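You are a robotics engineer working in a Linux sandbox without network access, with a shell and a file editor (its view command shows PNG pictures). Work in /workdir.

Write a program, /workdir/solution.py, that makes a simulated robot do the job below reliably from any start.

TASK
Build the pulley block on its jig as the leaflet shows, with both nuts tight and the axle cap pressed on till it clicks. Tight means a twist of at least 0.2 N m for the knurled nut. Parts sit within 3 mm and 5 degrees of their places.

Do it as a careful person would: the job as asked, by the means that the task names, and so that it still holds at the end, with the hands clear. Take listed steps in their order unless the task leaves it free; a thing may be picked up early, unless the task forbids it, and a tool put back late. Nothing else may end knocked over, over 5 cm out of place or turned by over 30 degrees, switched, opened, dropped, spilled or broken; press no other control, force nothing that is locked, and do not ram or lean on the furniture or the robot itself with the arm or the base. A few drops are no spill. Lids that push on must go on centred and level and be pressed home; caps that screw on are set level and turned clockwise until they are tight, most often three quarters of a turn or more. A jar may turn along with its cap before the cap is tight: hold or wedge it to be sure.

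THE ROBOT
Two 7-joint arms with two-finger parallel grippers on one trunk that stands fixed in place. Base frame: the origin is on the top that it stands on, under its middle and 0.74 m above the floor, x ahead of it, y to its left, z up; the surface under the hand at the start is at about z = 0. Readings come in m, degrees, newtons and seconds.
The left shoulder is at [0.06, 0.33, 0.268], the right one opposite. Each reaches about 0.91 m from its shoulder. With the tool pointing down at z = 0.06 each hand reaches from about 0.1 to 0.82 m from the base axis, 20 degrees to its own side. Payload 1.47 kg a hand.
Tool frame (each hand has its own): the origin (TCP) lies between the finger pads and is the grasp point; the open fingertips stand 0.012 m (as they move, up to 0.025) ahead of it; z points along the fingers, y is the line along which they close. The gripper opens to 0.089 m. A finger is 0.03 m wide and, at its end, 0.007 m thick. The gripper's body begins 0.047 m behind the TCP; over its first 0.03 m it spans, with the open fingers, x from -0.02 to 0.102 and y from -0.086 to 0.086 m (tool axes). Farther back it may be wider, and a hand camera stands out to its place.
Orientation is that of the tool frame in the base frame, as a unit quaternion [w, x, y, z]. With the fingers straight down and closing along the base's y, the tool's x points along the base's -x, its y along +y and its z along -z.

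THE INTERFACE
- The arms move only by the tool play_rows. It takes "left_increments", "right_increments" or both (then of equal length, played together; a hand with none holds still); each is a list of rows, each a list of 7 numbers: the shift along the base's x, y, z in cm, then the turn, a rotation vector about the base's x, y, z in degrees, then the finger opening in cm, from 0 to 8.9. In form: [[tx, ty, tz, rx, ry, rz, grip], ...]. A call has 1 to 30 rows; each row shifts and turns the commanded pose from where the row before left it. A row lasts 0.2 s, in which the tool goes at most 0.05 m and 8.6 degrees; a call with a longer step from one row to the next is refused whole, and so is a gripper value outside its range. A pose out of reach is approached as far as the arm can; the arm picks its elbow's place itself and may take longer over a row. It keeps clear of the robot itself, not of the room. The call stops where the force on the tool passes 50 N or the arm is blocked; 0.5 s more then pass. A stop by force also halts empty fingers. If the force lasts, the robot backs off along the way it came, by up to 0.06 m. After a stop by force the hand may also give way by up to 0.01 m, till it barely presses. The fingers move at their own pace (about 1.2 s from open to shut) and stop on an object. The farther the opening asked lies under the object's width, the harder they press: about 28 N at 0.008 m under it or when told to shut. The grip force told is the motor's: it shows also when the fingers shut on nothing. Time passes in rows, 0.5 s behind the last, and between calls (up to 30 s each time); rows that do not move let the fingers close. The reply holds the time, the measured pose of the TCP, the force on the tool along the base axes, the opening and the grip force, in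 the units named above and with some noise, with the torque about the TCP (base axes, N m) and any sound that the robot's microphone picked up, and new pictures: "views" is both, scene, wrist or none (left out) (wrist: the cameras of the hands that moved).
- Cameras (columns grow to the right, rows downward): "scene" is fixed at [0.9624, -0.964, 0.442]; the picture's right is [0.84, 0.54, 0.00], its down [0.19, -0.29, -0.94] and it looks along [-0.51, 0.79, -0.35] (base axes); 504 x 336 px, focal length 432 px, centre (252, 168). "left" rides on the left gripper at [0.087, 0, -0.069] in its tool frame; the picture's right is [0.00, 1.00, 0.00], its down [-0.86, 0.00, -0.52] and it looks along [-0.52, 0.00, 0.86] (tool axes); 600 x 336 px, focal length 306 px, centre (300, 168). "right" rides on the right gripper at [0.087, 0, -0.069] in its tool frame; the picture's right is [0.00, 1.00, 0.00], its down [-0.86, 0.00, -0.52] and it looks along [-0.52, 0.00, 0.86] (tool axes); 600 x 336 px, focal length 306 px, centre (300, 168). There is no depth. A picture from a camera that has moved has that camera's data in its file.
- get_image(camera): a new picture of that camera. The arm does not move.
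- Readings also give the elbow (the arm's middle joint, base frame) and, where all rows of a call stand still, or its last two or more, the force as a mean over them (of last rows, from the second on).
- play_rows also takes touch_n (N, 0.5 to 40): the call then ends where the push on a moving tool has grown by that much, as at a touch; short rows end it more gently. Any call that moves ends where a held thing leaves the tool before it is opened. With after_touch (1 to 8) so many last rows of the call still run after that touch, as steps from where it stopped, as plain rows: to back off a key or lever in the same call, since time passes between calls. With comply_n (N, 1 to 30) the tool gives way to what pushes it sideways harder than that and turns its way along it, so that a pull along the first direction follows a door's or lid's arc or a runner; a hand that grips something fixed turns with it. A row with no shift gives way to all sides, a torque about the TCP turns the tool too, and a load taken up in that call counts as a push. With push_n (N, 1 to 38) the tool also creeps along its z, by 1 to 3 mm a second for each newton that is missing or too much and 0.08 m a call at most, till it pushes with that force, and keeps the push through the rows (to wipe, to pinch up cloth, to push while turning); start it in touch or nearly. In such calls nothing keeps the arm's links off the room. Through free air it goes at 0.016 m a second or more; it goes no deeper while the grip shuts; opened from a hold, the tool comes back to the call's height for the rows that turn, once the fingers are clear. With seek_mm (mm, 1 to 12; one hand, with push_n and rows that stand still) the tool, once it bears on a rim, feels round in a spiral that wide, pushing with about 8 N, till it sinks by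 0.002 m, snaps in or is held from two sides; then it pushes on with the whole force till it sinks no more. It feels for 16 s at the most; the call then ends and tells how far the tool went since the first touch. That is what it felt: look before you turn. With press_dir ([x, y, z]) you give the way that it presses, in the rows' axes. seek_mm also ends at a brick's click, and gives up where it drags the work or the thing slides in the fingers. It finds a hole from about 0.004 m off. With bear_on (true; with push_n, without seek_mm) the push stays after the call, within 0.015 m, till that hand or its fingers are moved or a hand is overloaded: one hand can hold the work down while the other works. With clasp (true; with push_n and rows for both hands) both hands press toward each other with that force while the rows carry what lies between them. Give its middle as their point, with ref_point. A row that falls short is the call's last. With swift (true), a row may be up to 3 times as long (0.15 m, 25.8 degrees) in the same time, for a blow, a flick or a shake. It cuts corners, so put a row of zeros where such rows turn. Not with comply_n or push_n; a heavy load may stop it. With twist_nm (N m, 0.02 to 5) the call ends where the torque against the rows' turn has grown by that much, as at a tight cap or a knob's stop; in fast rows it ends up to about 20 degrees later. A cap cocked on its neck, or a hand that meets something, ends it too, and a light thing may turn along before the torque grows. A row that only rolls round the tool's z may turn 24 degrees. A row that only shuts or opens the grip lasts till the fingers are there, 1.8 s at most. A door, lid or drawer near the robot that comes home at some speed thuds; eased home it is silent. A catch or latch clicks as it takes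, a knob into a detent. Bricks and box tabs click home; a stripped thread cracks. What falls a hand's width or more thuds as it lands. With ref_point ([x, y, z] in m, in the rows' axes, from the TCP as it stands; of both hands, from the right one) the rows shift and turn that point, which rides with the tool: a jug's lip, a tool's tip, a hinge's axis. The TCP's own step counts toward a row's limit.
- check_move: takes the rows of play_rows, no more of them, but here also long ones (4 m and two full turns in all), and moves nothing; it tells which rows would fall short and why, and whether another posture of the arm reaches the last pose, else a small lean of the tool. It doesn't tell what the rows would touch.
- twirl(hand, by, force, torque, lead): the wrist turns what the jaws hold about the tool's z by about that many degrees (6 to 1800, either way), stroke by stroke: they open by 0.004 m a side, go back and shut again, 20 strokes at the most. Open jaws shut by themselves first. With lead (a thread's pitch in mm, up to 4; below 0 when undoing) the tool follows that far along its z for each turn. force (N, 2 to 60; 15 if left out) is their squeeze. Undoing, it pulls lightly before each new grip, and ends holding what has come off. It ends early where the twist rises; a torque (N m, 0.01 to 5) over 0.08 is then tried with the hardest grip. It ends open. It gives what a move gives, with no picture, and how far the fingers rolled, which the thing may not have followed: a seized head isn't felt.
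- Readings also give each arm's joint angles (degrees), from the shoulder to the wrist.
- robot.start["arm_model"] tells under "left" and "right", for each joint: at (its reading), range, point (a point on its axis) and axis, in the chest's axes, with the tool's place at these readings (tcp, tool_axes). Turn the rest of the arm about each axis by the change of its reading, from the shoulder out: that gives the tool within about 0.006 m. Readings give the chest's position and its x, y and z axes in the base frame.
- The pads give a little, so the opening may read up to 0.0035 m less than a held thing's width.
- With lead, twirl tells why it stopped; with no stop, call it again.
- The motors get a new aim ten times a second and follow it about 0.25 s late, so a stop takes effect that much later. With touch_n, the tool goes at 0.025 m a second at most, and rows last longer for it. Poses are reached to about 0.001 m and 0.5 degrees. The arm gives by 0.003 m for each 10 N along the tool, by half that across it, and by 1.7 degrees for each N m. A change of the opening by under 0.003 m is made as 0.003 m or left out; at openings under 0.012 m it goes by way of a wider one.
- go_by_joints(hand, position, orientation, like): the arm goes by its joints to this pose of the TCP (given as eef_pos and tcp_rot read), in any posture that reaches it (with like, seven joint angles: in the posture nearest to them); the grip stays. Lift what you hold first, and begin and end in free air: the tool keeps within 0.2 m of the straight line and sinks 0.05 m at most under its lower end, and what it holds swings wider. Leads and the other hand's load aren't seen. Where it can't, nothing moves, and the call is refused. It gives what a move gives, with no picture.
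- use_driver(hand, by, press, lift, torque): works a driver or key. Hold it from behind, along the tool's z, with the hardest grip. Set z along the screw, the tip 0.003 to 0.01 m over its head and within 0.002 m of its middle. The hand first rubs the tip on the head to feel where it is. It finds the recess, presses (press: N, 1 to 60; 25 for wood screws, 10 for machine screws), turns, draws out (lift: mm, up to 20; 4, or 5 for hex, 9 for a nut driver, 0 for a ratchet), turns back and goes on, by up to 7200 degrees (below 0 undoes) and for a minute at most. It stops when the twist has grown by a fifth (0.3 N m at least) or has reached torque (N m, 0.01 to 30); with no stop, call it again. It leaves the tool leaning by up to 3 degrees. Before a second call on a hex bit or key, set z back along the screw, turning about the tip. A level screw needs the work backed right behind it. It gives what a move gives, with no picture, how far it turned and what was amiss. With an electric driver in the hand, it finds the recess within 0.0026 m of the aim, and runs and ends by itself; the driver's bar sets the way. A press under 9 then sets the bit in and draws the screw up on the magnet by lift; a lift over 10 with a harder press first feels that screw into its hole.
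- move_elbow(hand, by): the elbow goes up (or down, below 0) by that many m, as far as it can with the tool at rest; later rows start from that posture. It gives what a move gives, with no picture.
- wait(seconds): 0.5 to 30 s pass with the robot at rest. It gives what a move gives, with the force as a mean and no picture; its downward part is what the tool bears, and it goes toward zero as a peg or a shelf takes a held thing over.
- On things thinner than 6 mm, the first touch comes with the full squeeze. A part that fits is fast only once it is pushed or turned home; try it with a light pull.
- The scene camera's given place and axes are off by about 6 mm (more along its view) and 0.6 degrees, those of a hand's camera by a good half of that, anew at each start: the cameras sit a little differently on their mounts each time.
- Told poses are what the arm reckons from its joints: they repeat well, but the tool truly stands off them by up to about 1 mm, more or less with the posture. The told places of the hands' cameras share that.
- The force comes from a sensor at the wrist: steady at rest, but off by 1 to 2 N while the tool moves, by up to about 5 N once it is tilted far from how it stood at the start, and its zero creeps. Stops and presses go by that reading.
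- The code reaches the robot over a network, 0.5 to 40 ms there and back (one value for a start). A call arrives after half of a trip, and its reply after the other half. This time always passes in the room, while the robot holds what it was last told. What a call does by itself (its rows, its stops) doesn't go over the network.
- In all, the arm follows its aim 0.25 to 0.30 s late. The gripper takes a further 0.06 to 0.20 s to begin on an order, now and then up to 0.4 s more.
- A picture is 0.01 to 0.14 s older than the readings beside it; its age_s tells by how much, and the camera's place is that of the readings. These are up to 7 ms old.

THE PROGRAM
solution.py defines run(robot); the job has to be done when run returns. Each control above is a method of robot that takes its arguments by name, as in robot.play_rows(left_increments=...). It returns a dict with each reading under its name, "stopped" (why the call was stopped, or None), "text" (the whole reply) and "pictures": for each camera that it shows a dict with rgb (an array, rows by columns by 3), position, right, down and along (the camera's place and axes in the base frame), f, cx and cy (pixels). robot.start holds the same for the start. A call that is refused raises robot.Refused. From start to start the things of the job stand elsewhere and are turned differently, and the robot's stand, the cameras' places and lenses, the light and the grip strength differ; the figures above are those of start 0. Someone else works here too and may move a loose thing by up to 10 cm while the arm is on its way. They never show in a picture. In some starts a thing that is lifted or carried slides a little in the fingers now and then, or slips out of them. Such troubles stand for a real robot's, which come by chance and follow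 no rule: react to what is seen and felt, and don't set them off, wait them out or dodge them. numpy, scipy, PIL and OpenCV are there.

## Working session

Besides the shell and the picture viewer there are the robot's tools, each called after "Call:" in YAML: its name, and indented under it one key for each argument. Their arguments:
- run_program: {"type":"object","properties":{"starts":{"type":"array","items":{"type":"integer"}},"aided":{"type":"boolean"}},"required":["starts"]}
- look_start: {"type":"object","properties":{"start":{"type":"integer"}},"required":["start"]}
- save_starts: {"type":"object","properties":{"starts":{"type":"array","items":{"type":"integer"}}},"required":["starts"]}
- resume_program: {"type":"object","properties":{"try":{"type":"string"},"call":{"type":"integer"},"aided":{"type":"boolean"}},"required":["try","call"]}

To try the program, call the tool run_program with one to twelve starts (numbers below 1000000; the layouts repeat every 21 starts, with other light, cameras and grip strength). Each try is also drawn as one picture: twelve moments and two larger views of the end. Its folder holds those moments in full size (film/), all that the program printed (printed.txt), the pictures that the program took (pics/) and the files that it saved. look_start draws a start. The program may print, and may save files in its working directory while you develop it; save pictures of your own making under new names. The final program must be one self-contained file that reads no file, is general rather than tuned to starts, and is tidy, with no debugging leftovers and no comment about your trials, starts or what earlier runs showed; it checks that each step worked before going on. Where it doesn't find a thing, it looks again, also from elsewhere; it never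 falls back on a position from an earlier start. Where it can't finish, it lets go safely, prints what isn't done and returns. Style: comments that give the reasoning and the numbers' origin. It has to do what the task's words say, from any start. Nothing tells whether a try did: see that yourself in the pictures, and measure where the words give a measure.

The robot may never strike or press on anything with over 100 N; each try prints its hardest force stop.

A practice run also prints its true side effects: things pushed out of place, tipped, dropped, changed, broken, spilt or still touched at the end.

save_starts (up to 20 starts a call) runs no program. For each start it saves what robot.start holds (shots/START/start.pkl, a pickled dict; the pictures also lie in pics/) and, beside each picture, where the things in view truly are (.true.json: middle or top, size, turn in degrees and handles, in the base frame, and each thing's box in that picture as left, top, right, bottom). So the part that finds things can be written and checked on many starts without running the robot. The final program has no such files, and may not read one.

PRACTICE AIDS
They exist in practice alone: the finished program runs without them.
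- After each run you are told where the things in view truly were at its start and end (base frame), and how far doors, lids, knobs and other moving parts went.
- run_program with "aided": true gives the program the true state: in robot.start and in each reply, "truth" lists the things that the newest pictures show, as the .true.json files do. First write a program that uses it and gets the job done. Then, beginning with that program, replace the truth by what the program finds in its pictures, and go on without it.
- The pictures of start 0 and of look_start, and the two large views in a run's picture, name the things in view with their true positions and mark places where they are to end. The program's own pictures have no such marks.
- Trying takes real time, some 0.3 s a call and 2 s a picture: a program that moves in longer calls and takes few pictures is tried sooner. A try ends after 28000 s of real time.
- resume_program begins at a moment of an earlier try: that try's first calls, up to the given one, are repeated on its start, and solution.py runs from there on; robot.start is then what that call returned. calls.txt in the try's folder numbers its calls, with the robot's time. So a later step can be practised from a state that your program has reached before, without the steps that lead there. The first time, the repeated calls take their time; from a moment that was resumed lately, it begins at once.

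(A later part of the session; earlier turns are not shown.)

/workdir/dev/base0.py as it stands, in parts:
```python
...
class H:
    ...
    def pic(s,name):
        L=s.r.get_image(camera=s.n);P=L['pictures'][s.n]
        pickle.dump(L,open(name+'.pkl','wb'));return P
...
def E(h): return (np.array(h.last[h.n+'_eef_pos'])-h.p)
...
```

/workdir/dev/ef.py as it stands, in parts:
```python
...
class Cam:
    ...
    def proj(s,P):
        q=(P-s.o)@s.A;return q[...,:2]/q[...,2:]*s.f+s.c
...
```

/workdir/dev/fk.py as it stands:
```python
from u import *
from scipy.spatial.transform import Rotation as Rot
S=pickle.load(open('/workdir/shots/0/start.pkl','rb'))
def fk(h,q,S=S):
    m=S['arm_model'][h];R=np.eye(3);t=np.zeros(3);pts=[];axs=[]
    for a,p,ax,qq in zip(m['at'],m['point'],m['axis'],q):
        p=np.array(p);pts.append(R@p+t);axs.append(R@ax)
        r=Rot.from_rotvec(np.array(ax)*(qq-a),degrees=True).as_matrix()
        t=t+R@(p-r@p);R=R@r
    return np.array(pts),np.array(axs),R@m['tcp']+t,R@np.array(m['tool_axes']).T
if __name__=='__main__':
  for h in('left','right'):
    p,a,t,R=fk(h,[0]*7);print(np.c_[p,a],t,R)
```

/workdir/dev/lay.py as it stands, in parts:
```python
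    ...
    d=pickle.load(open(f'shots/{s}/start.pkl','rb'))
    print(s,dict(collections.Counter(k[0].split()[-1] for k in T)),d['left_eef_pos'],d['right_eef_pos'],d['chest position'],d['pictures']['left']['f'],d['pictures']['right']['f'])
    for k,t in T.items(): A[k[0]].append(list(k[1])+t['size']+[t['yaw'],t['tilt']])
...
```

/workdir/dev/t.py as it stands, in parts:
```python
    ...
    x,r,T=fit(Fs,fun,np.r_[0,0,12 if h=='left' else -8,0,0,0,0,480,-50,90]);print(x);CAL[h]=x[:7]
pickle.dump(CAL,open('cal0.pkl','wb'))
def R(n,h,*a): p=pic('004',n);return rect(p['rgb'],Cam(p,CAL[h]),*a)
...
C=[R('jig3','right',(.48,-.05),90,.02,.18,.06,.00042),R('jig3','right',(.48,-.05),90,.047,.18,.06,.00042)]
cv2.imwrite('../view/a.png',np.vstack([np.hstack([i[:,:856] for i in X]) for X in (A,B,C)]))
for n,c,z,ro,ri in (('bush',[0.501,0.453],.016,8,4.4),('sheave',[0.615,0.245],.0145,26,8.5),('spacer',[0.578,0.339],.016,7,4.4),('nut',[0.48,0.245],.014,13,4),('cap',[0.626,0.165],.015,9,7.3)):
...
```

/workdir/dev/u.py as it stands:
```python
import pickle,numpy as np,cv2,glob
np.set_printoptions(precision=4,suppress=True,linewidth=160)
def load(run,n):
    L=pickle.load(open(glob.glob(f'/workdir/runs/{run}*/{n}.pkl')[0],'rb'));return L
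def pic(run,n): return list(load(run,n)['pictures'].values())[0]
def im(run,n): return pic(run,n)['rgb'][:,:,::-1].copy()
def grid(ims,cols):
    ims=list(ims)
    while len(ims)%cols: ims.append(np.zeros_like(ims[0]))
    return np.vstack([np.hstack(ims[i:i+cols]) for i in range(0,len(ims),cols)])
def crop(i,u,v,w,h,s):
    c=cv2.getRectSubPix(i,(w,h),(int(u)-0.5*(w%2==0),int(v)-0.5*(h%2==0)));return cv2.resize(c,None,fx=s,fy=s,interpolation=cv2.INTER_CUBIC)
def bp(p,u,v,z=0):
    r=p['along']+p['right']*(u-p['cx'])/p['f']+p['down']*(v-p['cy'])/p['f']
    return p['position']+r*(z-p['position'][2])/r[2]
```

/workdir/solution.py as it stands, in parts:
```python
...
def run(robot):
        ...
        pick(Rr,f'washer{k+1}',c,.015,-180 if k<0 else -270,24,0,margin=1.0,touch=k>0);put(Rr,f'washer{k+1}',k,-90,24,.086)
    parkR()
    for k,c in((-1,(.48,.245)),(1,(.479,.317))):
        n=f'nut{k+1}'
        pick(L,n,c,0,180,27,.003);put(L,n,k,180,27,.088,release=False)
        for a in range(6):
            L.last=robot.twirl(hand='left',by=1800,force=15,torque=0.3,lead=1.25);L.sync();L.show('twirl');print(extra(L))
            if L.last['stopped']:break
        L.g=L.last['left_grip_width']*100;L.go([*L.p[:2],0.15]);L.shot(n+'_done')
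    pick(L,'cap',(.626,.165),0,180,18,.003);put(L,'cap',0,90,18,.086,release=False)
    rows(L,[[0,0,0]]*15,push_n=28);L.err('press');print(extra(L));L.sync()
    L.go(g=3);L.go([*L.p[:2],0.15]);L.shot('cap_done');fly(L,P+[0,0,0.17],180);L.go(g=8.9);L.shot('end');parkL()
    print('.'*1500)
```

View /workdir/view/a.png

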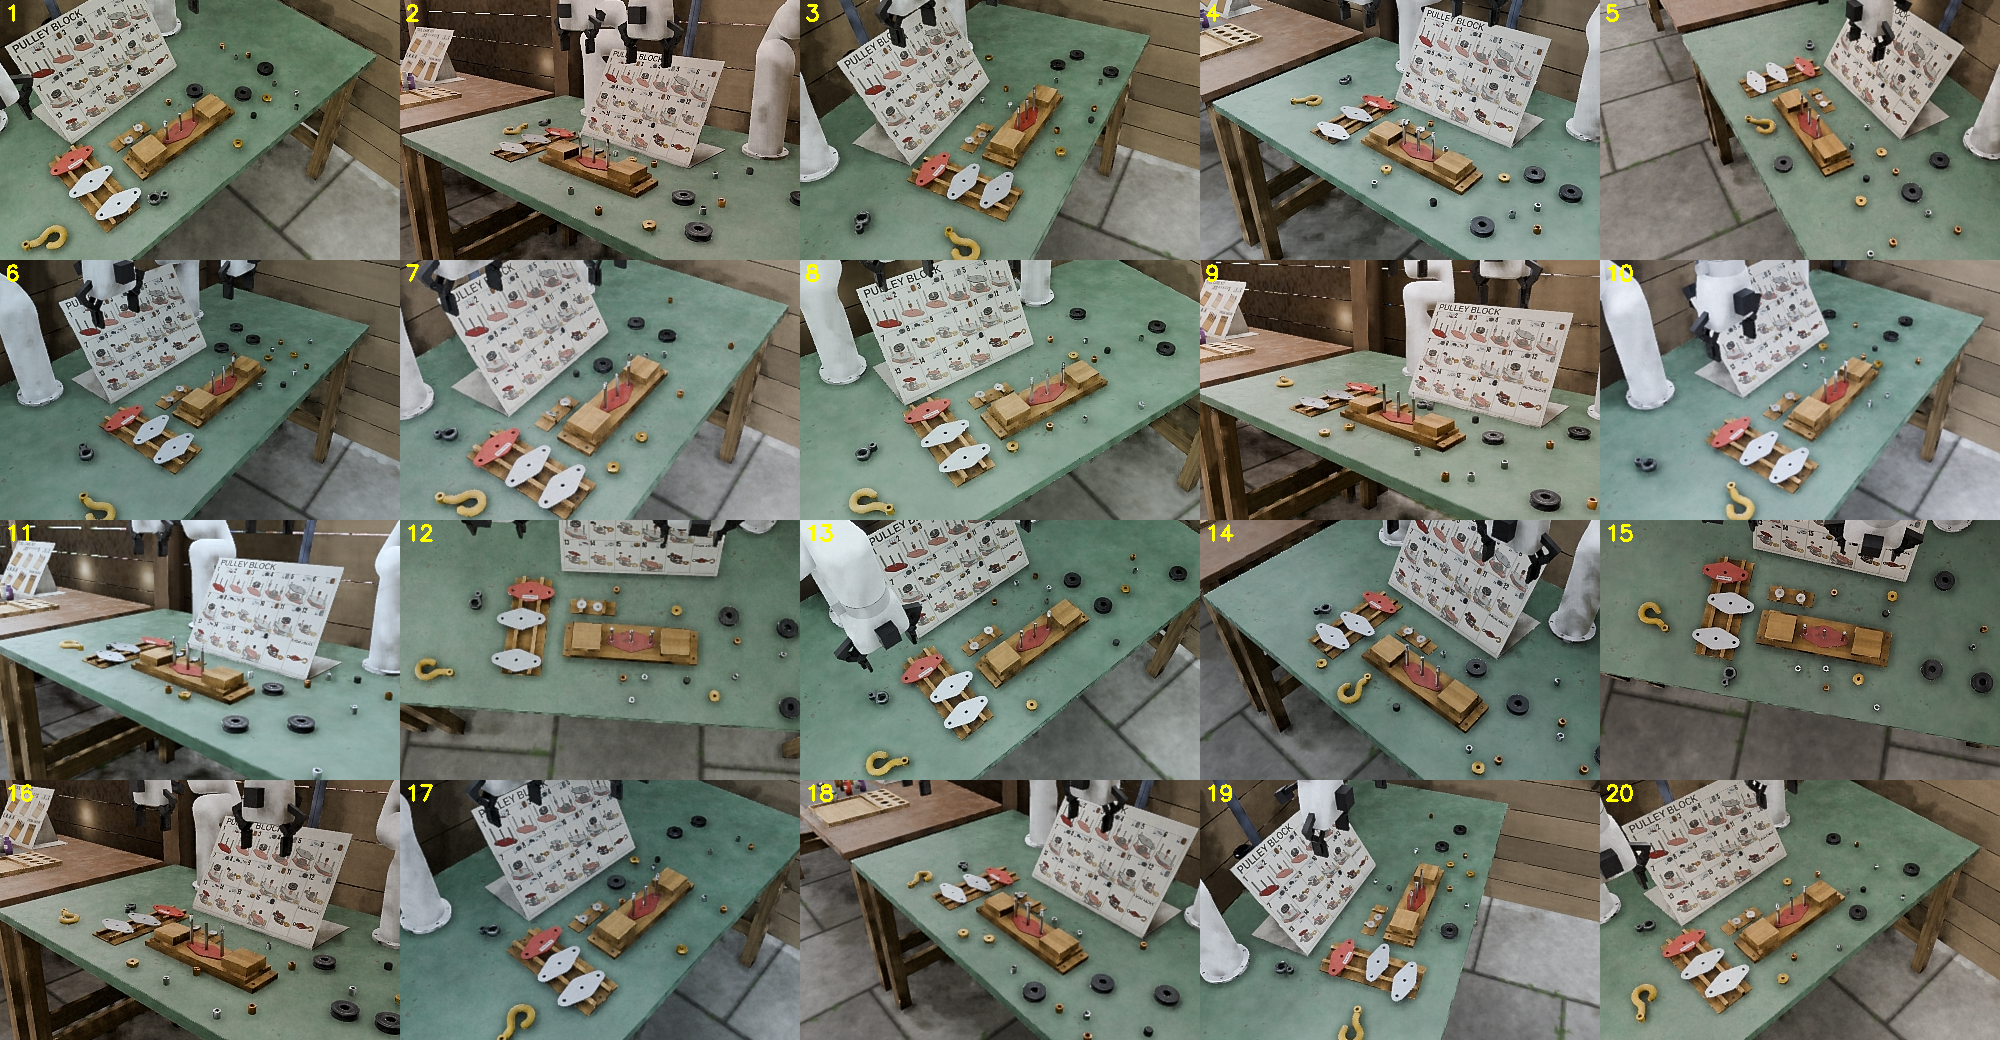

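```bash
cd /workdir/dev && python - <<'E'
from ef import *
c=pickle.load(open('cal0.pkl','rb'));print(c)
ims=[]
for n in ['bush0_over','bush0_look','sheave0_over','end']:
    L=load('008_start0',n);p=L['pictures']['left'];x=np.r_[np.array(c['left'])[:7]] if isinstance(c,dict) else np.zeros(7)
    cam=Cam(p,x);q=L['left_tcp_rot'];R=Rot.from_quat([*q[1:],q[0]]).as_matrix()
    y,z=np.meshgrid(np.arange(-.01,.09,.0002),np.arange(.035,-.045,-.0002))
    P=np.dstack([0*y+.015,y,z])@R.T+L['left_eef_pos'];uv=cam.proj(P).astype(np.float32)
    I=cv2.remap((255*(p['rgb'][:,:,::-1]/255)**.45).astype(np.uint8),uv[...,0],uv[...,1],cv2.INTER_CUBIC).copy()
    for a in range(0,500,25):
        for b in range(0,400,25): cv2.circle(I,(a,b),2 if a%50==0 and b%50==25 else 1,(0,0,255) if a==50 or b==175 else (255,0,0),-1)
    cv2.putText(I,str(L['left_grip_width']),(300,20),0,.6,(0,255,255),2);ims.append(I)
cv2.imwrite('../view/a.png',grid(ims,2))
f=sorted(glob.glob('../runs/008_start0/film/*'));print(f[:2],cv2.imread(f[0]).shape)
E
```

```text
{'left': array([ 2.2352,  0.92  , 11.5637,  0.2005,  0.1779, -0.3417, -0.0804]), 'right': array([ 1.2296,  3.1187, -8.2417,  0.0183,  0.1756, -0.1296, -0.4056])}
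['../runs/008_start0/film/00_0s.png', '../runs/008_start0/film/01_35s.png'] (400, 640, 3)
```

View /workdir/view/a.png

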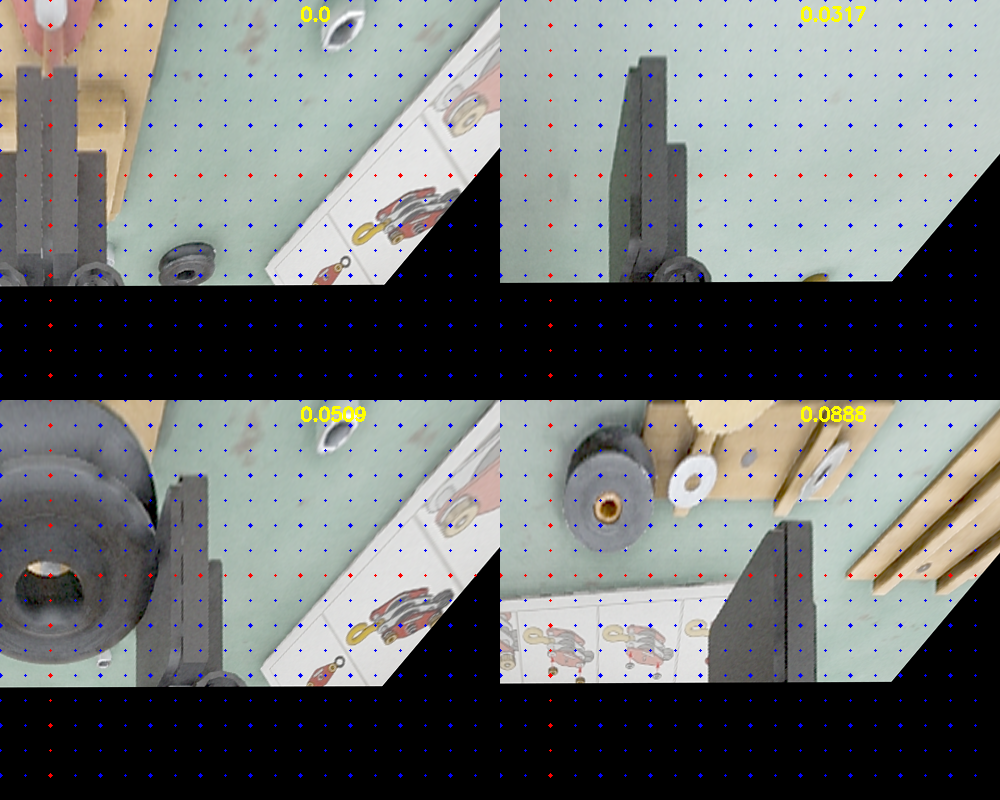

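```bash
mkdir -p /workdir/src && cd /workdir && cat > src/a_head.py <<'E'
"""Builds the three-sheave pulley block on its jig, in the order of the leaflet.

Lengths are in m and angles in degrees unless a name or a factor MM says otherwise.
"""
from dataclasses import dataclass, field, replace
from itertools import product

import cv2
import numpy as np
from scipy.optimize import least_squares
from scipy.spatial.transform import Rotation

MM = 0.001
X, Y, Z = np.eye(3)


class Trouble(Exception):
    """A step has not worked."""


def unit(v):
    return v / np.maximum(np.linalg.norm(v, axis=-1, keepdims=True), 1e-12)


def turn(vector):
    """Rotation matrix of a rotation vector."""
    return cv2.Rodrigues(np.radians(vector))[0]


def turn_between(start, end):
    """Rotation vector, in the base's axes, that takes one attitude to another."""
    return Rotation.from_matrix(end @ start.T).as_rotvec(degrees=True)


def angle(a, b, about):
    return np.degrees(np.arctan2(np.cross(a, b) @ about, a @ b))


def heading(v):
    return np.degrees(np.arctan2(v[1], v[0]))


def wrap(degrees):
    return (degrees + 180) % 360 - 180


def apart(a, b):
    """Distance as seen from above."""
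    return np.hypot(a[0] - b[0], a[1] - b[1])


@dataclass(eq=False)
class Pose:
    """A frame: its origin p and its axes, the columns of R."""
    p: np.ndarray
    R: np.ndarray

    def __call__(self, points):
        return np.asarray(points) @ self.R.T + self.p

    def __matmul__(self, other):
        return Pose(self(other.p), self.R @ other.R)

    def inverse(self):
        return Pose(-self.p @ self.R, self.R.T)

    def shifted(self, by):
        return Pose(self.p + by, self.R)

    def at_height(self, z):
        return Pose(np.array([self.p[0], self.p[1], z]), self.R)

    def nudged(self, six):
        """Shifted (mm) and turned (degrees) along its own axes: the unknowns of a fit."""
        return self @ Pose(np.asarray(six[:3]) * MM, turn(six[3:6]))

    @property
    def tilt(self):
        return np.degrees(np.arccos(np.clip(self.R[2, 2], -1, 1)))
E
cat > src/b_arm.py <<'E'


# ---------------------------------------------------------------- the arms

SIDES = {"left": 1, "right": -1}
# From robot.start["arm_model"]: the two long links, the angle between each and its roll
# axis, and the TCP's offset from the wrist joint across and along the tool.
UPPER_ARM, UPPER_SKEW, FOREARM, FOREARM_SKEW = 0.2977, 10.16, 0.3513, 12.76
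WRIST_ACROSS, WRIST_ALONG = 0.076, 0.247
# An elbow at x = -0.10 touches the wall behind the robot.
ELBOW_MIN_X = -0.045
WIDEST = 0.089


def attitude(yaw, pitch=0.0):
    """Fingers down, the camera's side (tool x) toward yaw; a pitch above 0 raises that side."""
    return turn(Z * yaw) @ np.diag([1.0, -1.0, -1.0]) @ turn(Y * pitch)


def tip_reach(opening):
    """How far the fingertips stand ahead of the TCP; felt against the bench at each opening."""
    return MM * np.interp(opening / MM, [0, 14, 24, 34, 52, 58, 70, 89],
                          [24.1, 25.0, 25.1, 24.6, 22.4, 21.3, 18.6, 12.3])


def shoulder(side):
    return np.array([0.06, 0.33 * SIDES[side], 0.268])


def posture(side, pose):
    """Joint angles for this pose with the elbow straight above the line from shoulder to
    wrist, where it is clear of the leaflet; None if that is near a limit or the wall."""
    sign, along = SIDES[side], pose.R[:, 2]
    flange = pose.p - shoulder(side) - WRIST_ALONG * along
    across = unit(np.cross(along, np.cross(Z, flange)))
    for _ in range(1 if along[2] < -0.9999 else 6):
        wrist = flange - WRIST_ACROSS * across
        span = np.linalg.norm(wrist)
        if not 0.14 < span < 0.64:
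            return None
        out = unit(wrist * [1, 1, 0])
        hinge = np.cross(Z, out)
        slope = angle(Z, wrist, hinge)
        upper = slope - np.degrees(np.arccos((UPPER_ARM**2 + span**2 - FOREARM**2) / (2 * UPPER_ARM * span)))
        lower = slope + np.degrees(np.arccos((FOREARM**2 + span**2 - UPPER_ARM**2) / (2 * FOREARM * span)))
        forearm = turn(hinge * (lower + FOREARM_SKEW)) @ Z
        wrist_hinge = unit(np.cross(forearm, along))
        across = np.cross(along, wrist_hinge)
    joints = [-sign * heading(out), upper - UPPER_SKEW, 0.0, lower + FOREARM_SKEW - upper + UPPER_SKEW,
              -sign * angle(hinge, wrist_hinge, forearm), angle(forearm, along, wrist_hinge),
              -sign * angle(across, pose.R[:, 0], along)]
    elbow_x = shoulder(side)[0] + UPPER_ARM * np.sin(np.radians(upper)) * out[0]
    fits = (elbow_x > ELBOW_MIN_X and abs(joints[0]) < 80 and joints[3] < 177 and abs(joints[4]) < 110
            and 12 < joints[5] < 150 and abs(joints[6]) < 168)
    return [float(j) for j in joints] if fits else None


class Arm:
    """One arm: its moves in absolute poses, and its latest readings."""

    def __init__(self, robot, side):
        self.robot, self.side = robot, side
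        self.read(robot.start)
        self.aim, self.opening = self.pose, WIDEST

    def read(self, reply):
        w, x, y, z = reply[self.side + "_tcp_rot"]
        self.pose = Pose(np.array(reply[self.side + "_eef_pos"], float), Rotation.from_quat([x, y, z, w]).as_matrix())
        self.width = reply[self.side + "_grip_width"]
        self.force = np.array(reply[self.side + "_force"], float)
        self.reply, self.stopped = reply, reply.get("stopped")
        if self.stopped:
            self.aim = self.pose

    def fly(self, pose):
        """A long move. It goes by the joints, since over long rows the elbow sinks sideways."""
        like = posture(self.side, pose)
        if like is None:
            raise Trouble("a pose is out of reach")
        x, y, z, w = Rotation.from_matrix(pose.R).as_quat().tolist()
        reply = self.robot.go_by_joints(hand=self.side, position=pose.p.tolist(), orientation=[w, x, y, z], like=like)
        self.aim = pose
        self.read(reply)

    def move(self, pose=None, opening=None, step=0.03, hold=0, **options):
        """A straight move of at most step a row, then hold still rows. True if nothing stopped it."""
        pose = pose or self.aim
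        self.opening = self.opening if opening is None else float(np.clip(opening, 0, WIDEST))
        shift, spin = pose.p - self.aim.p, turn_between(self.aim.R, pose.R)
        count = int(np.ceil(max(np.linalg.norm(shift) / step, np.linalg.norm(spin) / 7, 0.5) - 1e-6))
        rows = [[*(shift * 100 / count).tolist(), *(spin / count).tolist(), self.opening * 100]] * count
        rows += [[0.0] * 6 + [self.opening * 100]] * hold
        self.aim = pose
        for first in range(0, len(rows), 30):
            self.read(self.robot.play_rows(**{self.side + "_increments": rows[first:first + 30]}, **options))
            if self.stopped:
                return False
        return True
E
cat > dev/t.py <<'E'
import sys;sys.path.insert(0,'dev')
exec(open('src/a_head.py').read()+open('src/b_arm.py').read())
from fk import fk
rng=np.random.default_rng(0);n=0;worst=0,0
for i in range(600):
    s=['left','right'][i%2];P=Pose(rng.uniform([.2,-.6,.02],[.7,.6,.3]),attitude(rng.uniform(0,360),rng.choice([0,-25,30,65])))
    q=posture(s,P)
    if q:
        n+=1;_,_,t,R=fk(s,q);worst=np.maximum(worst,(np.linalg.norm(t+[0,0,.268]-P.p),np.linalg.norm(turn_between(R,P.R))))
print(n,worst)
for pitch in(0,-12,-24,-36):
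  print(pitch,[(z,next(round(r,3) for r in np.arange(.05,.7,.005) if posture('left',Pose(np.array([.06+r,.33,z]),attitude(0,pitch))))) for z in(.025,.06,.09,.12,.16,.24,.3)])
E
python dev/t.py | sed 's/np.float64//g'
```

```text
298 [0.0401 0.0139]
0 [(0.025, (0.235)), (0.06, (0.23)), (0.09, (0.255)), (0.12, (0.275)), (0.16, (0.295)), (0.24, (0.32)), (0.3, (0.325))]
-12 [(0.025, (0.18)), (0.06, (0.185)), (0.09, (0.21)), (0.12, (0.23)), (0.16, (0.245)), (0.24, (0.27)), (0.3, (0.27))]
-24 [(0.025, (0.125)), (0.06, (0.13)), (0.09, (0.155)), (0.12, (0.175)), (0.16, (0.195)), (0.24, (0.215)), (0.3, (0.22))]
-36 [(0.025, (0.075)), (0.06, (0.07)), (0.09, (0.095)), (0.12, (0.115)), (0.16, (0.135)), (0.24, (0.16)), (0.3, (0.165))]
```

```bash
cd /workdir && cat > dev/t.py <<'E'
import sys;sys.path.insert(0,'dev')
exec(open('src/a_head.py').read()+open('src/b_arm.py').read())
from fk import fk
rng=np.random.default_rng(0);n=0;E=[]
for i in range(600):
    s=['left','right'][i%2];pt=rng.choice([0,-25,30,65]);P=Pose(rng.uniform([.2,-.6,.02],[.7,.6,.3]),attitude(rng.uniform(0,360),pt))
    q=posture(s,P)
    if q:
        _,_,t,R=fk(s,q);e=np.linalg.norm(t+[0,0,.268]-P.p);E.append(e)
        if e>.003:print(pt,np.round(q),round(e,3))
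print(np.median(E))
E
python dev/t.py | head -20
```

```text
30 [ 36. -19.   0. 156.  16.  14. -23.] 0.015
30 [-13. -13.   0. 161.  69.  18. -99.] 0.003
65 [ 67.  57.   0.  61. -96.  20. 106.] 0.017
30 [ 69. -18.   0. 160.  48.  17. -70.] 0.006
-25 [ 33.  15.   0. 129.  15.  12. 159.] 0.132
0.0002406397779253197
```

```bash
cd /workdir && sed -i 's/and 12 < joints\[5\] < 150/and 24 < joints[5] < 150/' src/b_arm.py && cat > dev/t.py <<'E'
exec(open('src/a_head.py').read()+open('src/b_arm.py').read())
print([(round(r,2),round(posture('left',Pose(np.array([.06+r,.33,.02]),attitude(0)))[5])) for r in np.arange(.25,.71,.05)])
E
python dev/t.py | sed 's/np.float64//g'
cat > dev/exp_common.py <<'E'

import pickle
N=[0]
def P3(x,y,z,yaw,pitch=0): return Pose(np.array([x,y,z],float),attitude(yaw,pitch))
def shot(a,name):
    a.move(views='wrist',hold=1);pickle.dump(a.reply,open(f'{N[0]:03d}_{name}.pkl','wb'));N[0]+=1
    for t in a.reply['truth']:
        if 'centre' in t and 'box' in t or 'centre' in t: SEEN.append(t)
SEEN=[]
def tr(name,near,now=None):
    T=[t for t in (now.reply['truth'] if now else SEEN[::-1]) if name in t['name'] and 'centre' in t and 'rack' not in t['name']]
    return min(T,key=lambda t:round(apart(t['centre'],near),2)) if T else None
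def st(a,tag):
    print(tag,'t',a.reply['time_s'],(a.pose.p*1000).round(1),'F',a.force,'w',a.width,a.reply[a.side+'_grip_force'],(a.stopped or '')[-60:][:45],a.reply.get('heard',''),a.reply.get('hardest press of base, trunk or arm so far',''))
def tt(t): print('    T',t and (t['name'],t['centre'],t['yaw'],t['tilt']))
def park(a): a.fly(P3(.36,.5*SIDES[a.side],.2,0))
def survey(a):
    s=SIDES[a.side]
    for x,y,z,pt in((.39,.13,.24,0),(.46,.13,.3,-25),(.46,.45,.3,-25),(.39,.45,.24,0)):
        a.fly(P3(x,y*s,z,0,pt));shot(a,'survey_'+a.side)
def cal(a,J):
    for yaw,off,z in((90,(-.01,.05),.15),(90,(-.03,-.05),.2),(0,(0,0),.15),(-90,(-.01,.05),.15),(-90,(-.03,-.05),.2)):
        R=attitude(yaw);a.fly(Pose(J+Z*z-R@[*off,0],R));shot(a,'cal_'+a.side)
def begin(robot):
    L,R=Arm(robot,'left'),Arm(robot,'right')
    park(R);survey(L);survey(R)
    oc=tr('divider',(.5,-.3))['centre'];jy=min((-.05,0,.05,.1,.15),key=lambda y:abs(y-.27-oc[1]));J=np.array([.48,jy,0])
    print('jig',J,sorted(set(t['name'] for t in SEEN)))
    cal(L,J);park(L);cal(R,J)
    return L,R,J
def hover(a,G):
    for k in range(30):
        H=G.at_height(.16).shifted(unit((G.p-shoulder(a.side))*[1,1,0])*.01*k)
        if posture(a.side,H): return H
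def looks(a,G,name,op):
    a.fly(hover(a,G))
    for dx in(-.05,0):
        Q=G.shifted(G.R@[dx,0,0]*[1,1,0]+Z*.055)
        if posture(a.side,Q): a.move(Q,op);shot(a,name+'_look')
E
cat > dev/exp9.py <<'E'
def washer(a,c,yaw,tipz,ask,push=0,dx=0,tag=''):
    G=P3(c[0],c[1],tipz+tip_reach(.026),yaw);G=G.shifted(G.R[:,0]*-dx)
    a.move(G.shifted(Z*.03),.032);a.move(G.shifted(Z*.004))
    if push:
        a.move(G.shifted(-Z*.003),step=.001,touch_n=2);st(a,tag+' touch')
        a.move(push_n=push,hold=3);st(a,' push');a.move(opening=ask,push_n=push,hold=4)
    else:
        a.move(G,hold=1);a.move(opening=ask,hold=1)
    st(a,tag+' shut');a.aim=a.pose
    a.move(a.pose.shifted(Z*.02),step=.005);shot(a,'washer_up');st(a,' up');t=tr('washer',c,a);tt(t)
    return t
def lay(a,x,y,z,op):
    a.move(a.aim.at_height(.075));a.move(Pose(np.array([x,y,.075]),a.aim.R));a.move(a.aim.at_height(z+.004));a.move(a.aim.at_height(z-.002),step=.001,touch_n=2);a.move(opening=op);a.move(a.aim.at_height(.075));shot(a,'laid')
def run(robot):
    L,R,J=begin(robot)
    W=[tr('washer',(.383,J[1]-.105+k*.03)) for k in(-1,1)];[tt(w) for w in W]
    W.sort(key=lambda t:-t['centre'][2]);c=W[0]['centre']
    looks(R,P3(c[0],c[1],.045,0),'washer',.05)
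    looks(R,P3(c[0],c[1],.045,-150),'washer',.05)
    R.fly(P3(c[0],c[1],.15,0));t=washer(R,c,0,.011,0,tag='rail')
    if R.width>.015:
        R.move(R.aim.at_height(.15));R.fly(P3(.4,-.5,.15,0));lay(R,.4,-.5,.025,.032);c=tr('washer',(.4,-.5),R)['centre'];print(c)
        for ask,push in((.020,2),(0,2),(.020,8),(0,8),(.016,16),(.022,4)):
            t=washer(R,c,0,0,ask,push,tag=f'flat {ask} {push}')
            if R.width>.015 and t['centre'][2]>.01: lay(R,.4,-.5,.025,.032)
            else: R.move(R.aim.at_height(.075),.032);shot(R,'laid')
            c=tr('washer',(.4,-.5),R)['centre']
    R.move(R.aim.at_height(.15))
    # hook by its slanted shank
    t=tr('hook',(.5,0));tt(t);H=Pose(np.array([*t['centre'][:2],0.]),turn(Z*t['yaw']));g=P3(-.0006,.0112,.027,216)
    a=R if posture('right',H@g) else L
    if a is L:park(R)
    G=H@g;looks(a,G,'hook',.0225);a.move(G.shifted(Z*.02));a.move(G,step=.004,touch_n=5);st(a,'hook down');a.move(opening=0);shot(a,'hook_shut');st(a,'shut');tt(tr('hook',G.p,a))
    a.move(G.at_height(.16));T=Pose(J+[.0004,.048+.043,.047],turn(Z*90))@g
    a.fly(T.at_height(.15));shot(a,'hook_over');st(a,'over');tt(tr('hook',T.p,a))
    a.move(T.at_height(.134),hold=1)
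    if not a.move(T.at_height(.126),step=.001,touch_n=2.5): st(a,'blocked');a.move(push_n=4,seek_mm=4,hold=1);st(a,'seek');a.aim=a.pose;shot(a,'hook_seek');tt(tr('hook',T.p,a))
    a.move(a.aim.at_height(.072),step=.003,touch_n=6);st(a,'down');shot(a,'hook_down');tt(tr('hook',T.p,a));a.move(opening=.0225);a.move(a.aim.at_height(.16));shot(a,'hook_done');tt(tr('hook',T.p,a));park(a)
    if a is L:pass
    # leaning pick next to the base
    t=tr('sheave',(.06,.33));tt(t);c=t['centre'];G=P3(c[0],c[1],0,0,-24);G=G.shifted(-G.R@[.008,0,tip_reach(.052)-.004]+Z*.0085)
    looks(L,G,'near',.066);L.move(G.shifted(Z*.05),.066);L.move(G.shifted(Z*.02));L.move(G,step=.004,touch_n=5);L.move(opening=0);st(L,'near');print(L.reply['left_elbow'],L.reply['left_joint angles'])
    L.move(G.shifted(Z*.04));L.move(hover(L,G));print(L.reply['left_elbow']);shot(L,'near_up');tt(tr('sheave',G.p,L))
    L.move(G.shifted(Z*.04));L.move(G,step=.004,touch_n=4);L.move(opening=.066);L.move(G.shifted(Z*.04));L.move(hover(L,G));st(L,'end')
E
cat src/a_head.py src/b_arm.py dev/exp_common.py dev/exp9.py > solution.py
```

```text
Traceback (most recent call last):
  File "/workdir/dev/t.py", line 2, in <module>
    print([(round(r,2),round(posture('left',Pose(np.array([.06+r,.33,.02]),attitude(0)))[5])) for r in np.arange(.25,.71,.05)])
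                             ~~~~~~~~~~~~~~~~~~~~~~~~~~~~~~~~~~~~~~~~~~~~~~~~~~~~~~~~~~~^^^
TypeError: 'NoneType' object is not subscriptable
```

Call:
run_program:
  starts: [5]
  aided: true

```text
start 5: the program crashed; ended at 71 s after 43 calls; force stops 0; side effects: none; picture: runs/009_start5/film.png
truly, at the start (base frame, m): bronze bush middle [0.486, 0.457, 0.008], turned 0.0 degrees; iron sheave middle [0.603, 0.131, 0.007], turned -100.0 degrees; steel spacer middle [0.407, 0.163, 0.008], turned -27.0 degrees; steel spacer middle [0.547, 0.457, 0.008], turned 27.0 degrees; divider plate middle [0.534, -0.22, 0.02], turned 88.0 degrees; bronze bush middle [0.334, 0.503, 0.008], turned -75.0 degrees; iron sheave middle [0.358, 0.366, 0.007], turned -9.0 degrees; load hook middle [0.598, -0.039, 0.008], turned 121.0 degrees; rope eye middle [0.268, -0.343, 0.008], turned -119.0 degrees; divider plate middle [0.454, -0.234, 0.02], turned 94.0 degrees; bronze bush middle [0.355, 0.296, 0.008], turned 126.0 degrees; iron sheave middle [0.225, 0.318, 0.007], turned -41.0 degrees; steel spacer middle [0.326, 0.12, 0.008], turned -9.0 degrees; steel spacer middle [0.365, 0.435, 0.008], turned 74.0 degrees; outer cheek middle [0.356, -0.22, 0.02], turned 90.0 degrees; flat washer middle [0.382, -0.068, 0.006], turned 92.0 degrees
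truly, at the end (base frame, m): bronze bush middle [0.486, 0.457, 0.008], turned 0.0 degrees; iron sheave middle [0.603, 0.131, 0.007], turned -100.0 degrees; steel spacer middle [0.407, 0.163, 0.008], turned -27.0 degrees; steel spacer middle [0.547, 0.457, 0.008], turned 27.0 degrees; divider plate middle [0.534, -0.22, 0.02], turned 88.0 degrees; bronze bush middle [0.334, 0.503, 0.008], turned -75.0 degrees; iron sheave middle [0.358, 0.366, 0.007], turned -9.0 degrees; load hook middle [0.598, -0.039, 0.008], turned 121.0 degrees; divider plate middle [0.454, -0.234, 0.02], turned 94.0 degrees; bronze bush middle [0.355, 0.296, 0.008], turned 126.0 degrees; iron sheave middle [0.225, 0.318, 0.007], turned -41.0 degrees; steel spacer middle [0.326, 0.12, 0.008], turned -9.0 degrees; steel spacer middle [0.365, 0.435, 0.008], turned 74.0 degrees; outer cheek middle [0.356, -0.22, 0.02], turned 90.0 degrees; flat washer middle [0.382, -0.068, 0.006], turned 92.0 degrees; flat washer middle [0.391, -0.024, 0.016], turned 89.0 degrees
jig [0.48 0.05 0.  ] ['bronze bush', 'divider plate', 'flat washer', 'iron sheave', 'load hook', 'outer cheek', 'rope eye', 'steel spacer']
    T ('flat washer', [0.382, -0.068, 0.006], 92.0, 0)
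    T ('flat washer', [0.382, -0.068, 0.006], 92.0, 0)
Traceback (most recent call last):
  File "solution.py", line 235, in run
    looks(R,P3(c[0],c[1],.045,-150),'washer',.05)
    ~~~~~^^^^^^^^^^^^^^^^^^^^^^^^^^^^^^^^^^^^^^^^
  File "solution.py", line 213, in looks
    a.fly(hover(a,G))
    ~~~~~^^^^^^^^^^^^
  File "solution.py", line 156, in fly
    like = posture(self.side, pose)
  File "solution.py", line 112, in posture
    sign, along = SIDES[side], pose.R[:, 2]
                               ^^^^^^
AttributeError: 'NoneType' object has no attribute 'R'
```

```bash
cd /workdir && python - <<'E'
s=open('src/b_arm.py').read()
s=s.replace("""joints[3] < 177 and abs(joints[4]) < 110
            and 24 < joints[5] < 150 and""","""joints[3] < 177 and joints[5] < 150
            and abs(joints[4]) < min(110, 3 * (joints[5] - 12)) and""")
open('src/b_arm.py','w').write(s)
s=open('dev/exp9.py').read()
s=s.replace("L,R,J=begin(robot)","L,R=Arm(robot,'left'),Arm(robot,'right');J=np.array([.48,.05,0]);shot(R,'x')")
s=s.replace("c=W[0]['centre']","c=(.391,-.024)").replace(",-150),'washer'",",100),'washer'")
s=s.replace("c=tr('washer',(.4,-.5),R)['centre'];print(c)","c=(.4,-.5)").replace("            c=tr('washer',(.4,-.5),R)['centre']","            c=spot(R)").replace(" and t['centre'][2]>.01","")
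s='''
def spot(a):
    p=a.reply['pictures'][a.side];g=p['rgb'].min(2).astype(np.uint8);m=(g>cv2.medianBlur(g,151).astype(int)+30).astype(np.uint8);m[:,:240]=0;m[:,360:]=0
    v,u=np.nonzero(m);uv=np.array([u.mean(),v.mean()]);r=p['along']+p['right']*(uv[0]-300)/p['f']+p['down']*(uv[1]-168)/p['f'];c=p['position']-r*p['position'][2]/r[2]
    if not OFF: OFF.append(np.array([.4,-.5,0])-c)
    print('   spot',(c+OFF[0]).round(4));return c+OFF[0]
OFF=[]
'''+s.replace("c=(.4,-.5)","c=spot(R)")
open('dev/exp9.py','w').write(s)
E
python dev/t.py | sed 's/np.float64//g'; tail -8 runs/009_start5/calls.txt; cat src/a_head.py src/b_arm.py dev/exp_common.py dev/exp9.py > solution.py
cd dev; python - <<'E'
from u import *
fs=sorted(glob.glob('../runs/009_start5/*survey*.pkl'))
cv2.imwrite('../view/a.png',grid([list(pickle.load(open(f,'rb'))['pictures'].values())[0]['rgb'][:,:,::-1] for f in fs+sorted(glob.glob('../runs/009_start5/*washer*.pkl'))[:1]],3))
E
```

```text
[((0.25), 19), ((0.3), 20), ((0.35), 22), ((0.4), 25), ((0.45), 29), ((0.5), 33), ((0.55), 38), ((0.6), 44), ((0.65), 52), ((0.7), 62)]
36 61.4 s play_rows
37 62.7 s go_by_joints
38 63.7 s play_rows
39 66.3 s go_by_joints
40 67.5 s play_rows
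41 68.5 s play_rows
42 69.5 s play_rows
43 70.5 s play_rows
```

Call:
resume_program:
  try: "009_start5"
  call: 38
  aided: true

```text
start 5: the program ran to its end; ended at 241 s after 137 calls; force stops 0; side effects: none; picture: runs/010_start5/film.png
truly, at the start (base frame, m): bronze bush middle [0.486, 0.457, 0.008], turned 0.0 degrees; iron sheave middle [0.603, 0.131, 0.007], turned -100.0 degrees; steel spacer middle [0.407, 0.163, 0.008], turned -27.0 degrees; steel spacer middle [0.547, 0.457, 0.008], turned 27.0 degrees; divider plate middle [0.534, -0.22, 0.02], turned 88.0 degrees; bronze bush middle [0.334, 0.503, 0.008], turned -75.0 degrees; iron sheave middle [0.358, 0.366, 0.007], turned -9.0 degrees; load hook middle [0.598, -0.039, 0.008], turned 121.0 degrees; rope eye middle [0.268, -0.343, 0.008], turned -119.0 degrees; divider plate middle [0.454, -0.234, 0.02], turned 94.0 degrees; bronze bush middle [0.355, 0.296, 0.008], turned 126.0 degrees; iron sheave middle [0.225, 0.318, 0.007], turned -41.0 degrees; steel spacer middle [0.326, 0.12, 0.008], turned -9.0 degrees; steel spacer middle [0.365, 0.435, 0.008], turned 74.0 degrees; outer cheek middle [0.356, -0.22, 0.02], turned 90.0 degrees; flat washer middle [0.382, -0.068, 0.006], turned 92.0 degrees
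truly, at the end (base frame, m): bronze bush middle [0.486, 0.457, 0.008], turned 0.0 degrees; iron sheave middle [0.603, 0.131, 0.007], turned -100.0 degrees; steel spacer middle [0.407, 0.163, 0.008], turned -27.0 degrees; steel spacer middle [0.547, 0.457, 0.008], turned 27.0 degrees; divider plate middle [0.534, -0.22, 0.02], turned 88.0 degrees; bronze bush middle [0.334, 0.503, 0.008], turned -75.0 degrees; iron sheave middle [0.358, 0.366, 0.007], turned -9.0 degrees; load hook middle [0.481, 0.141, 0.055], turned 90.0 degrees; rope eye middle [0.268, -0.343, 0.008], turned -119.0 degrees; divider plate middle [0.454, -0.234, 0.02], turned 94.0 degrees; bronze bush middle [0.355, 0.296, 0.008], turned 126.0 degrees; iron sheave middle [0.224, 0.318, 0.007], turned -41.0 degrees; steel spacer middle [0.326, 0.12, 0.008], turned -9.0 degrees; steel spacer middle [0.365, 0.435, 0.008], turned 74.0 degrees; outer cheek middle [0.356, -0.22, 0.02], turned 90.0 degrees; flat washer middle [0.382, -0.068, 0.006], turned 92.0 degrees
2.8 [ 399.9 -499.8   24.7] F [-1.4  0.9  7. ] w 0.032 0.3   
flat 0.02 8 shut t 135.0 [ 400.8 -500.3   25.1] F [-1.2  0.4  7.1] w 0.0236 12.0   
 up t 137.0 [ 399.1 -499.2   36.9] F [ 0.1 -0.2 -0.2] w 0.0184 0.1   
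    T ('flat washer', [0.382, -0.068, 0.006], 92.0, 0)
   spot [ 0.3998 -0.5001  0.    ]
flat 0 8 touch t 147.9 [ 399.  -499.8   24.7] F [0.2 0.  0.3] w 0.0325 0.2 ose now lies on the row's line, as far along   
 push t 149.3 [ 399.  -499.9   24.7] F [-2.9  1.5  8.1] w 0.0325 1.0   
flat 0 8 shut t 151.5 [ 399.9 -500.3   25.2] F [-1.9  0.9  7.9] w 0.0236 26.9   
 up t 153.3 [ 399.  -499.6   29.8] F [ 0.1  0.  -0.2] w 0.0 22.4   
    T ('flat washer', [0.382, -0.068, 0.006], 92.0, 0)
   spot [ 0.4    -0.5002  0.    ]
flat 0.016 16 touch t 158.7 [ 400.1 -500.4   24.7] F [ 0.2 -0.1  0.3] w 0.032 0.1 ose now lies on the row's line, as far along   
 push t 160.1 [ 400.1 -500.8   24.5] F [-7.   1.4 15.7] w 0.0328 1.5   
flat 0.016 16 shut t 162.4 [ 401.  -501.7   25.2] F [-3.7  0.4 15.8] w 0.0236 23.8   
 up t 164.4 [ 400.9 -502.    27. ] F [ 0.3 -0.4  0.4] w 0.0168 0.0   
    T ('flat washer', [0.382, -0.068, 0.006], 92.0, 0)
   spot [ 0.3992 -0.5012  0.    ]
flat 0.022 4 touch t 175.2 [ 399.3 -501.    24.9] F [ 0.3 -0.2  0.3] w 0.0316 0.0 ose now lies on the row's line, as far along   
 push t 176.5 [ 399.4 -501.1   24.8] F [-1.5  0.5  5.1] w 0.0316 0.3   
flat 0.022 4 shut t 178.5 [ 399.8 -501.2   25.2] F [ 0.1 -0.2  4.6] w 0.0236 4.1   
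 up t 180.4 [ 399.6 -501.1   36.4] F [ 0.3 -0.2 -0.1] w 0.0219 0.0   
    T ('flat washer', [0.382, -0.068, 0.006], 92.0, 0)
   spot [ 0.3989 -0.5012  0.    ]
    T ('load hook', [0.598, -0.039, 0.008], 121.0, 0)
hook down t 198.1 [589.3 -44.9  29. ] F [-1.6 -1.2  4.1] w 0.0224 0.1   
shut t 200.5 [588.7 -45.7  27.6] F [0.7 0.6 1.3] w 0.0172 27.1   
    T ('load hook', [0.597, -0.039, 0.008], 123.0, 0)
over t 204.8 [469.5 140.2 149.2] F [ 0.4 -0.4 -2.2] w 0.0172 26.3   
    T ('load hook', [0.48, 0.141, 0.13], 91.0, 0)
down t 212.4 [469.3 140.3  74.7] F [-0.6 -1.5  2.4] w 0.0172 26.6   
    T ('load hook', [0.48, 0.141, 0.055], 91.0, 0)
    T ('load hook', [0.481, 0.141, 0.055], 90.0, 0)
    T ('iron sheave', [0.225, 0.318, 0.007], -41.0, 0)
near t 230.2 [224.8 317.7  28.8] F [ 0.5 -0.3  0.4] w 0.0508 26.4   
[0.0441, 0.3298, 0.5652] [2.6, -13.2, 0.5, 168.8, 1.6, 48.3, 1.8]
[-0.0391, 0.334, 0.549]
    T ('iron sheave', [0.254, 0.316, 0.139], -41.0, 0)
end t 241.1 [254.9 316.  159.8] F [0.  0.1 0. ] w 0.0656 0.0
```

View /workdir/view/a.png

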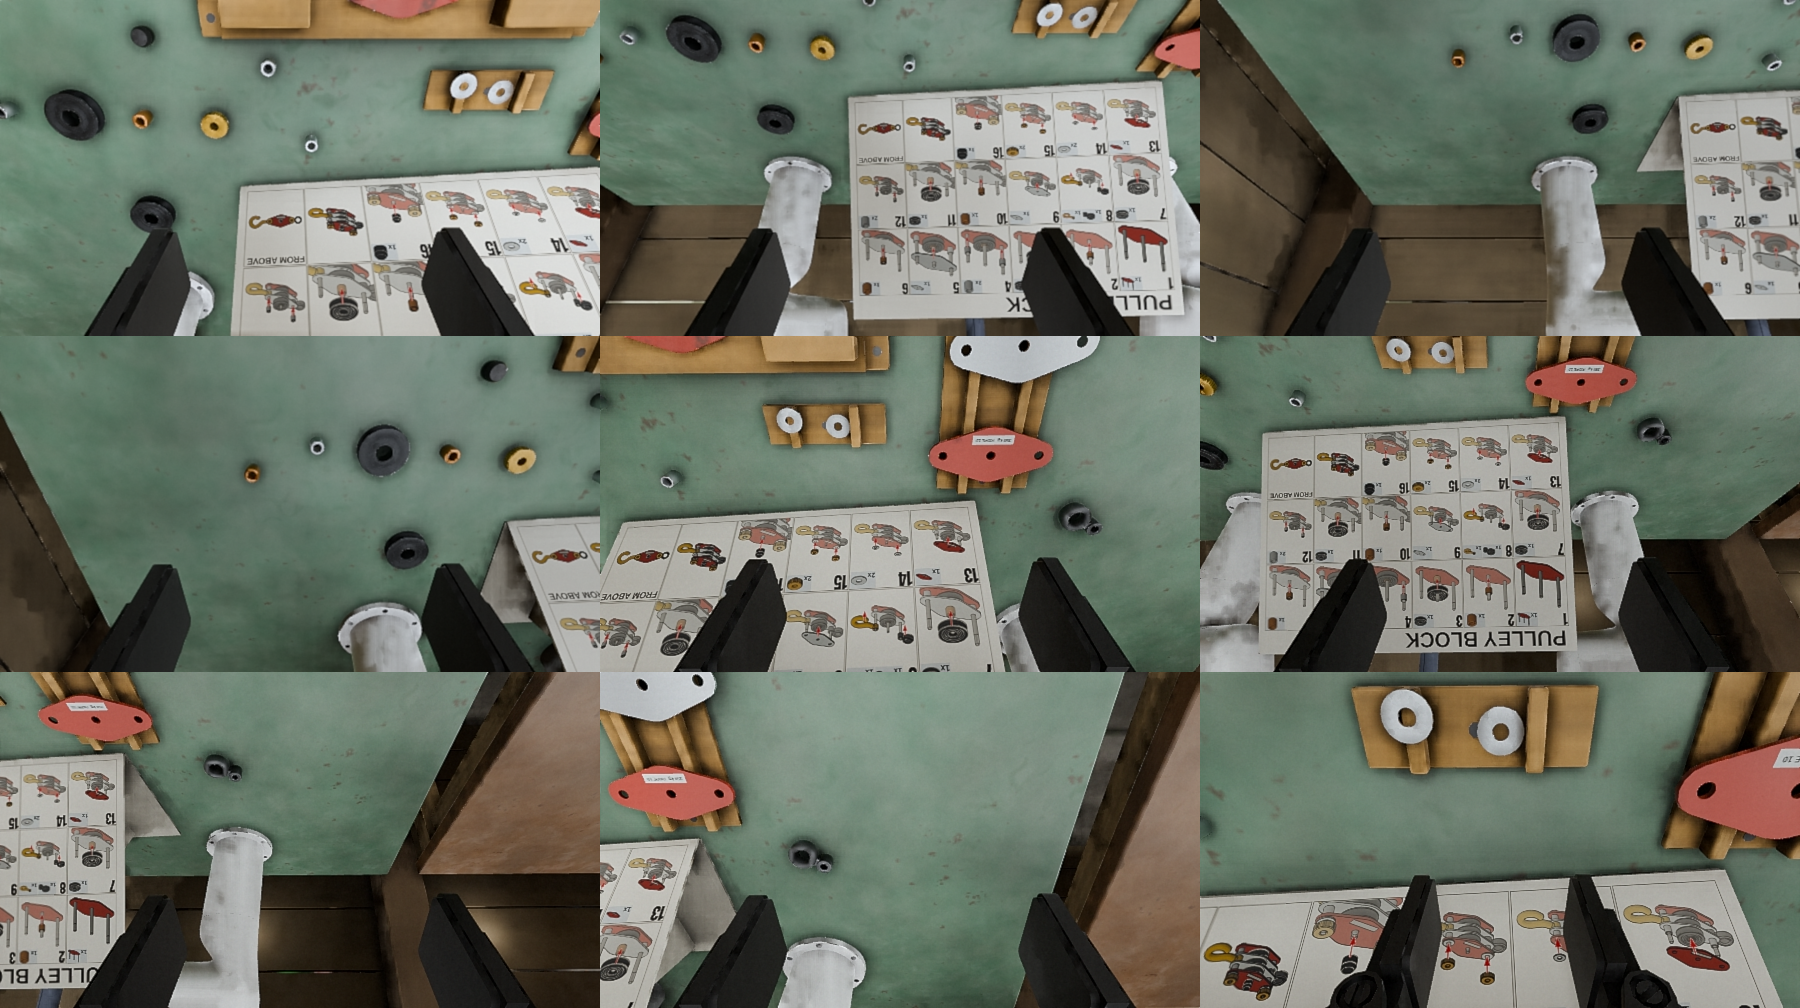

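```bash
cd /workdir; head -22 runs/010_start5/printed.txt | grep -v "T (" | cut -c1-110; ls runs/010_start5; cd dev;  python - <<'E'
from u import *
fs=sorted(glob.glob('../runs/010_start5/*.pkl'))
g=lambda k,i=0:list(pickle.load(open([f for f in fs if k in f][i],'rb'))['pictures'].values())[0]['rgb'][:,:,::-1]
cv2.imwrite('../view/a.png',grid([crop((255*(g('washer_up')/255)**.5).astype(np.uint8),300,230,150,84,4),g('hook_shut'),g('hook_over'),g('hook_down'),g('hook_done'),g('near_up')],3))
E
```

```text
rail shut t 85.4 [391.2 -23.8  36. ] F [-0.2  0.   0.2] w 0.024 26.8   
 up t 87.8 [391.1 -24.5  55.7] F [ 0.   0.  -0.2] w 0.024 26.5   
   spot [ 0.4 -0.5  0. ]
flat 0.02 2 touch t 104.4 [ 400.3 -500.2   24.9] F [-0.3  0.1  0.4] w 0.0316 0.0 ose now lies on the row's lin
 push t 105.8 [ 400.4 -500.2   24.8] F [ 1.3 -0.4  2.1] w 0.032 0.4   
flat 0.02 2 shut t 107.8 [ 399.8 -500.2   27. ] F [-0.4  0.1  1.1] w 0.0184 0.0 ng left the tool; the commande
 up t 110.2 [ 400.3 -500.4   47. ] F [-0.1  0.  -0.1] w 0.0189 0.1   
   spot [ 0.3999 -0.5     0.    ]
flat 0 2 touch t 120.5 [ 399.8 -500.1   24.8] F [-0.2  0.1  0.4] w 0.0316 0.1 ose now lies on the row's line, 
 push t 121.9 [ 399.9 -500.1   24.8] F [-0.9  0.6  2.6] w 0.0316 0.1   
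flat 0 2 shut t 124.0 [ 400.4 -500.    26.2] F [ 0.  -0.1  0.8] w 0.0 21.0   
 up t 125.9 [ 400.1 -499.9   36.9] F [0.  0.  0.1] w 0.0 20.2   
   spot [ 0.3996 -0.5001  0.    ]
flat 0.02 8 touch t 131.4 [ 399.9 -499.7   24.8] F [0.  0.1 0.4] w 0.032 0.1 ose now lies on the row's line, a
 push t 132.8 [ 399.9 -499.8   24.7] F [-1.4  0.9  7. ] w 0.032 0.3   
flat 0.02 8 shut t 135.0 [ 400.8 -500.3   25.1] F [-1.2  0.4  7.1] w 0.0236 12.0   
 up t 137.0 [ 399.1 -499.2   36.9] F [ 0.1 -0.2 -0.2] w 0.0184 0.1   
000_x.pkl
001_washer_look.pkl
002_washer_look.pkl
003_washer_look.pkl
004_washer_look.pkl
005_washer_up.pkl
006_laid.pkl
007_washer_up.pkl
008_laid.pkl
009_washer_up.pkl
010_laid.pkl
011_washer_up.pkl
012_laid.pkl
013_washer_up.pkl
014_laid.pkl
015_washer_up.pkl
016_laid.pkl
017_washer_up.pkl
018_laid.pkl
019_hook_look.pkl
020_hook_look.pkl
021_hook_shut.pkl
022_hook_over.pkl
023_hook_down.pkl
024_hook_done.pkl
025_near_look.pkl
026_near_up.pkl
calls.txt
film
film.png
pics
printed.txt
solution.py
```

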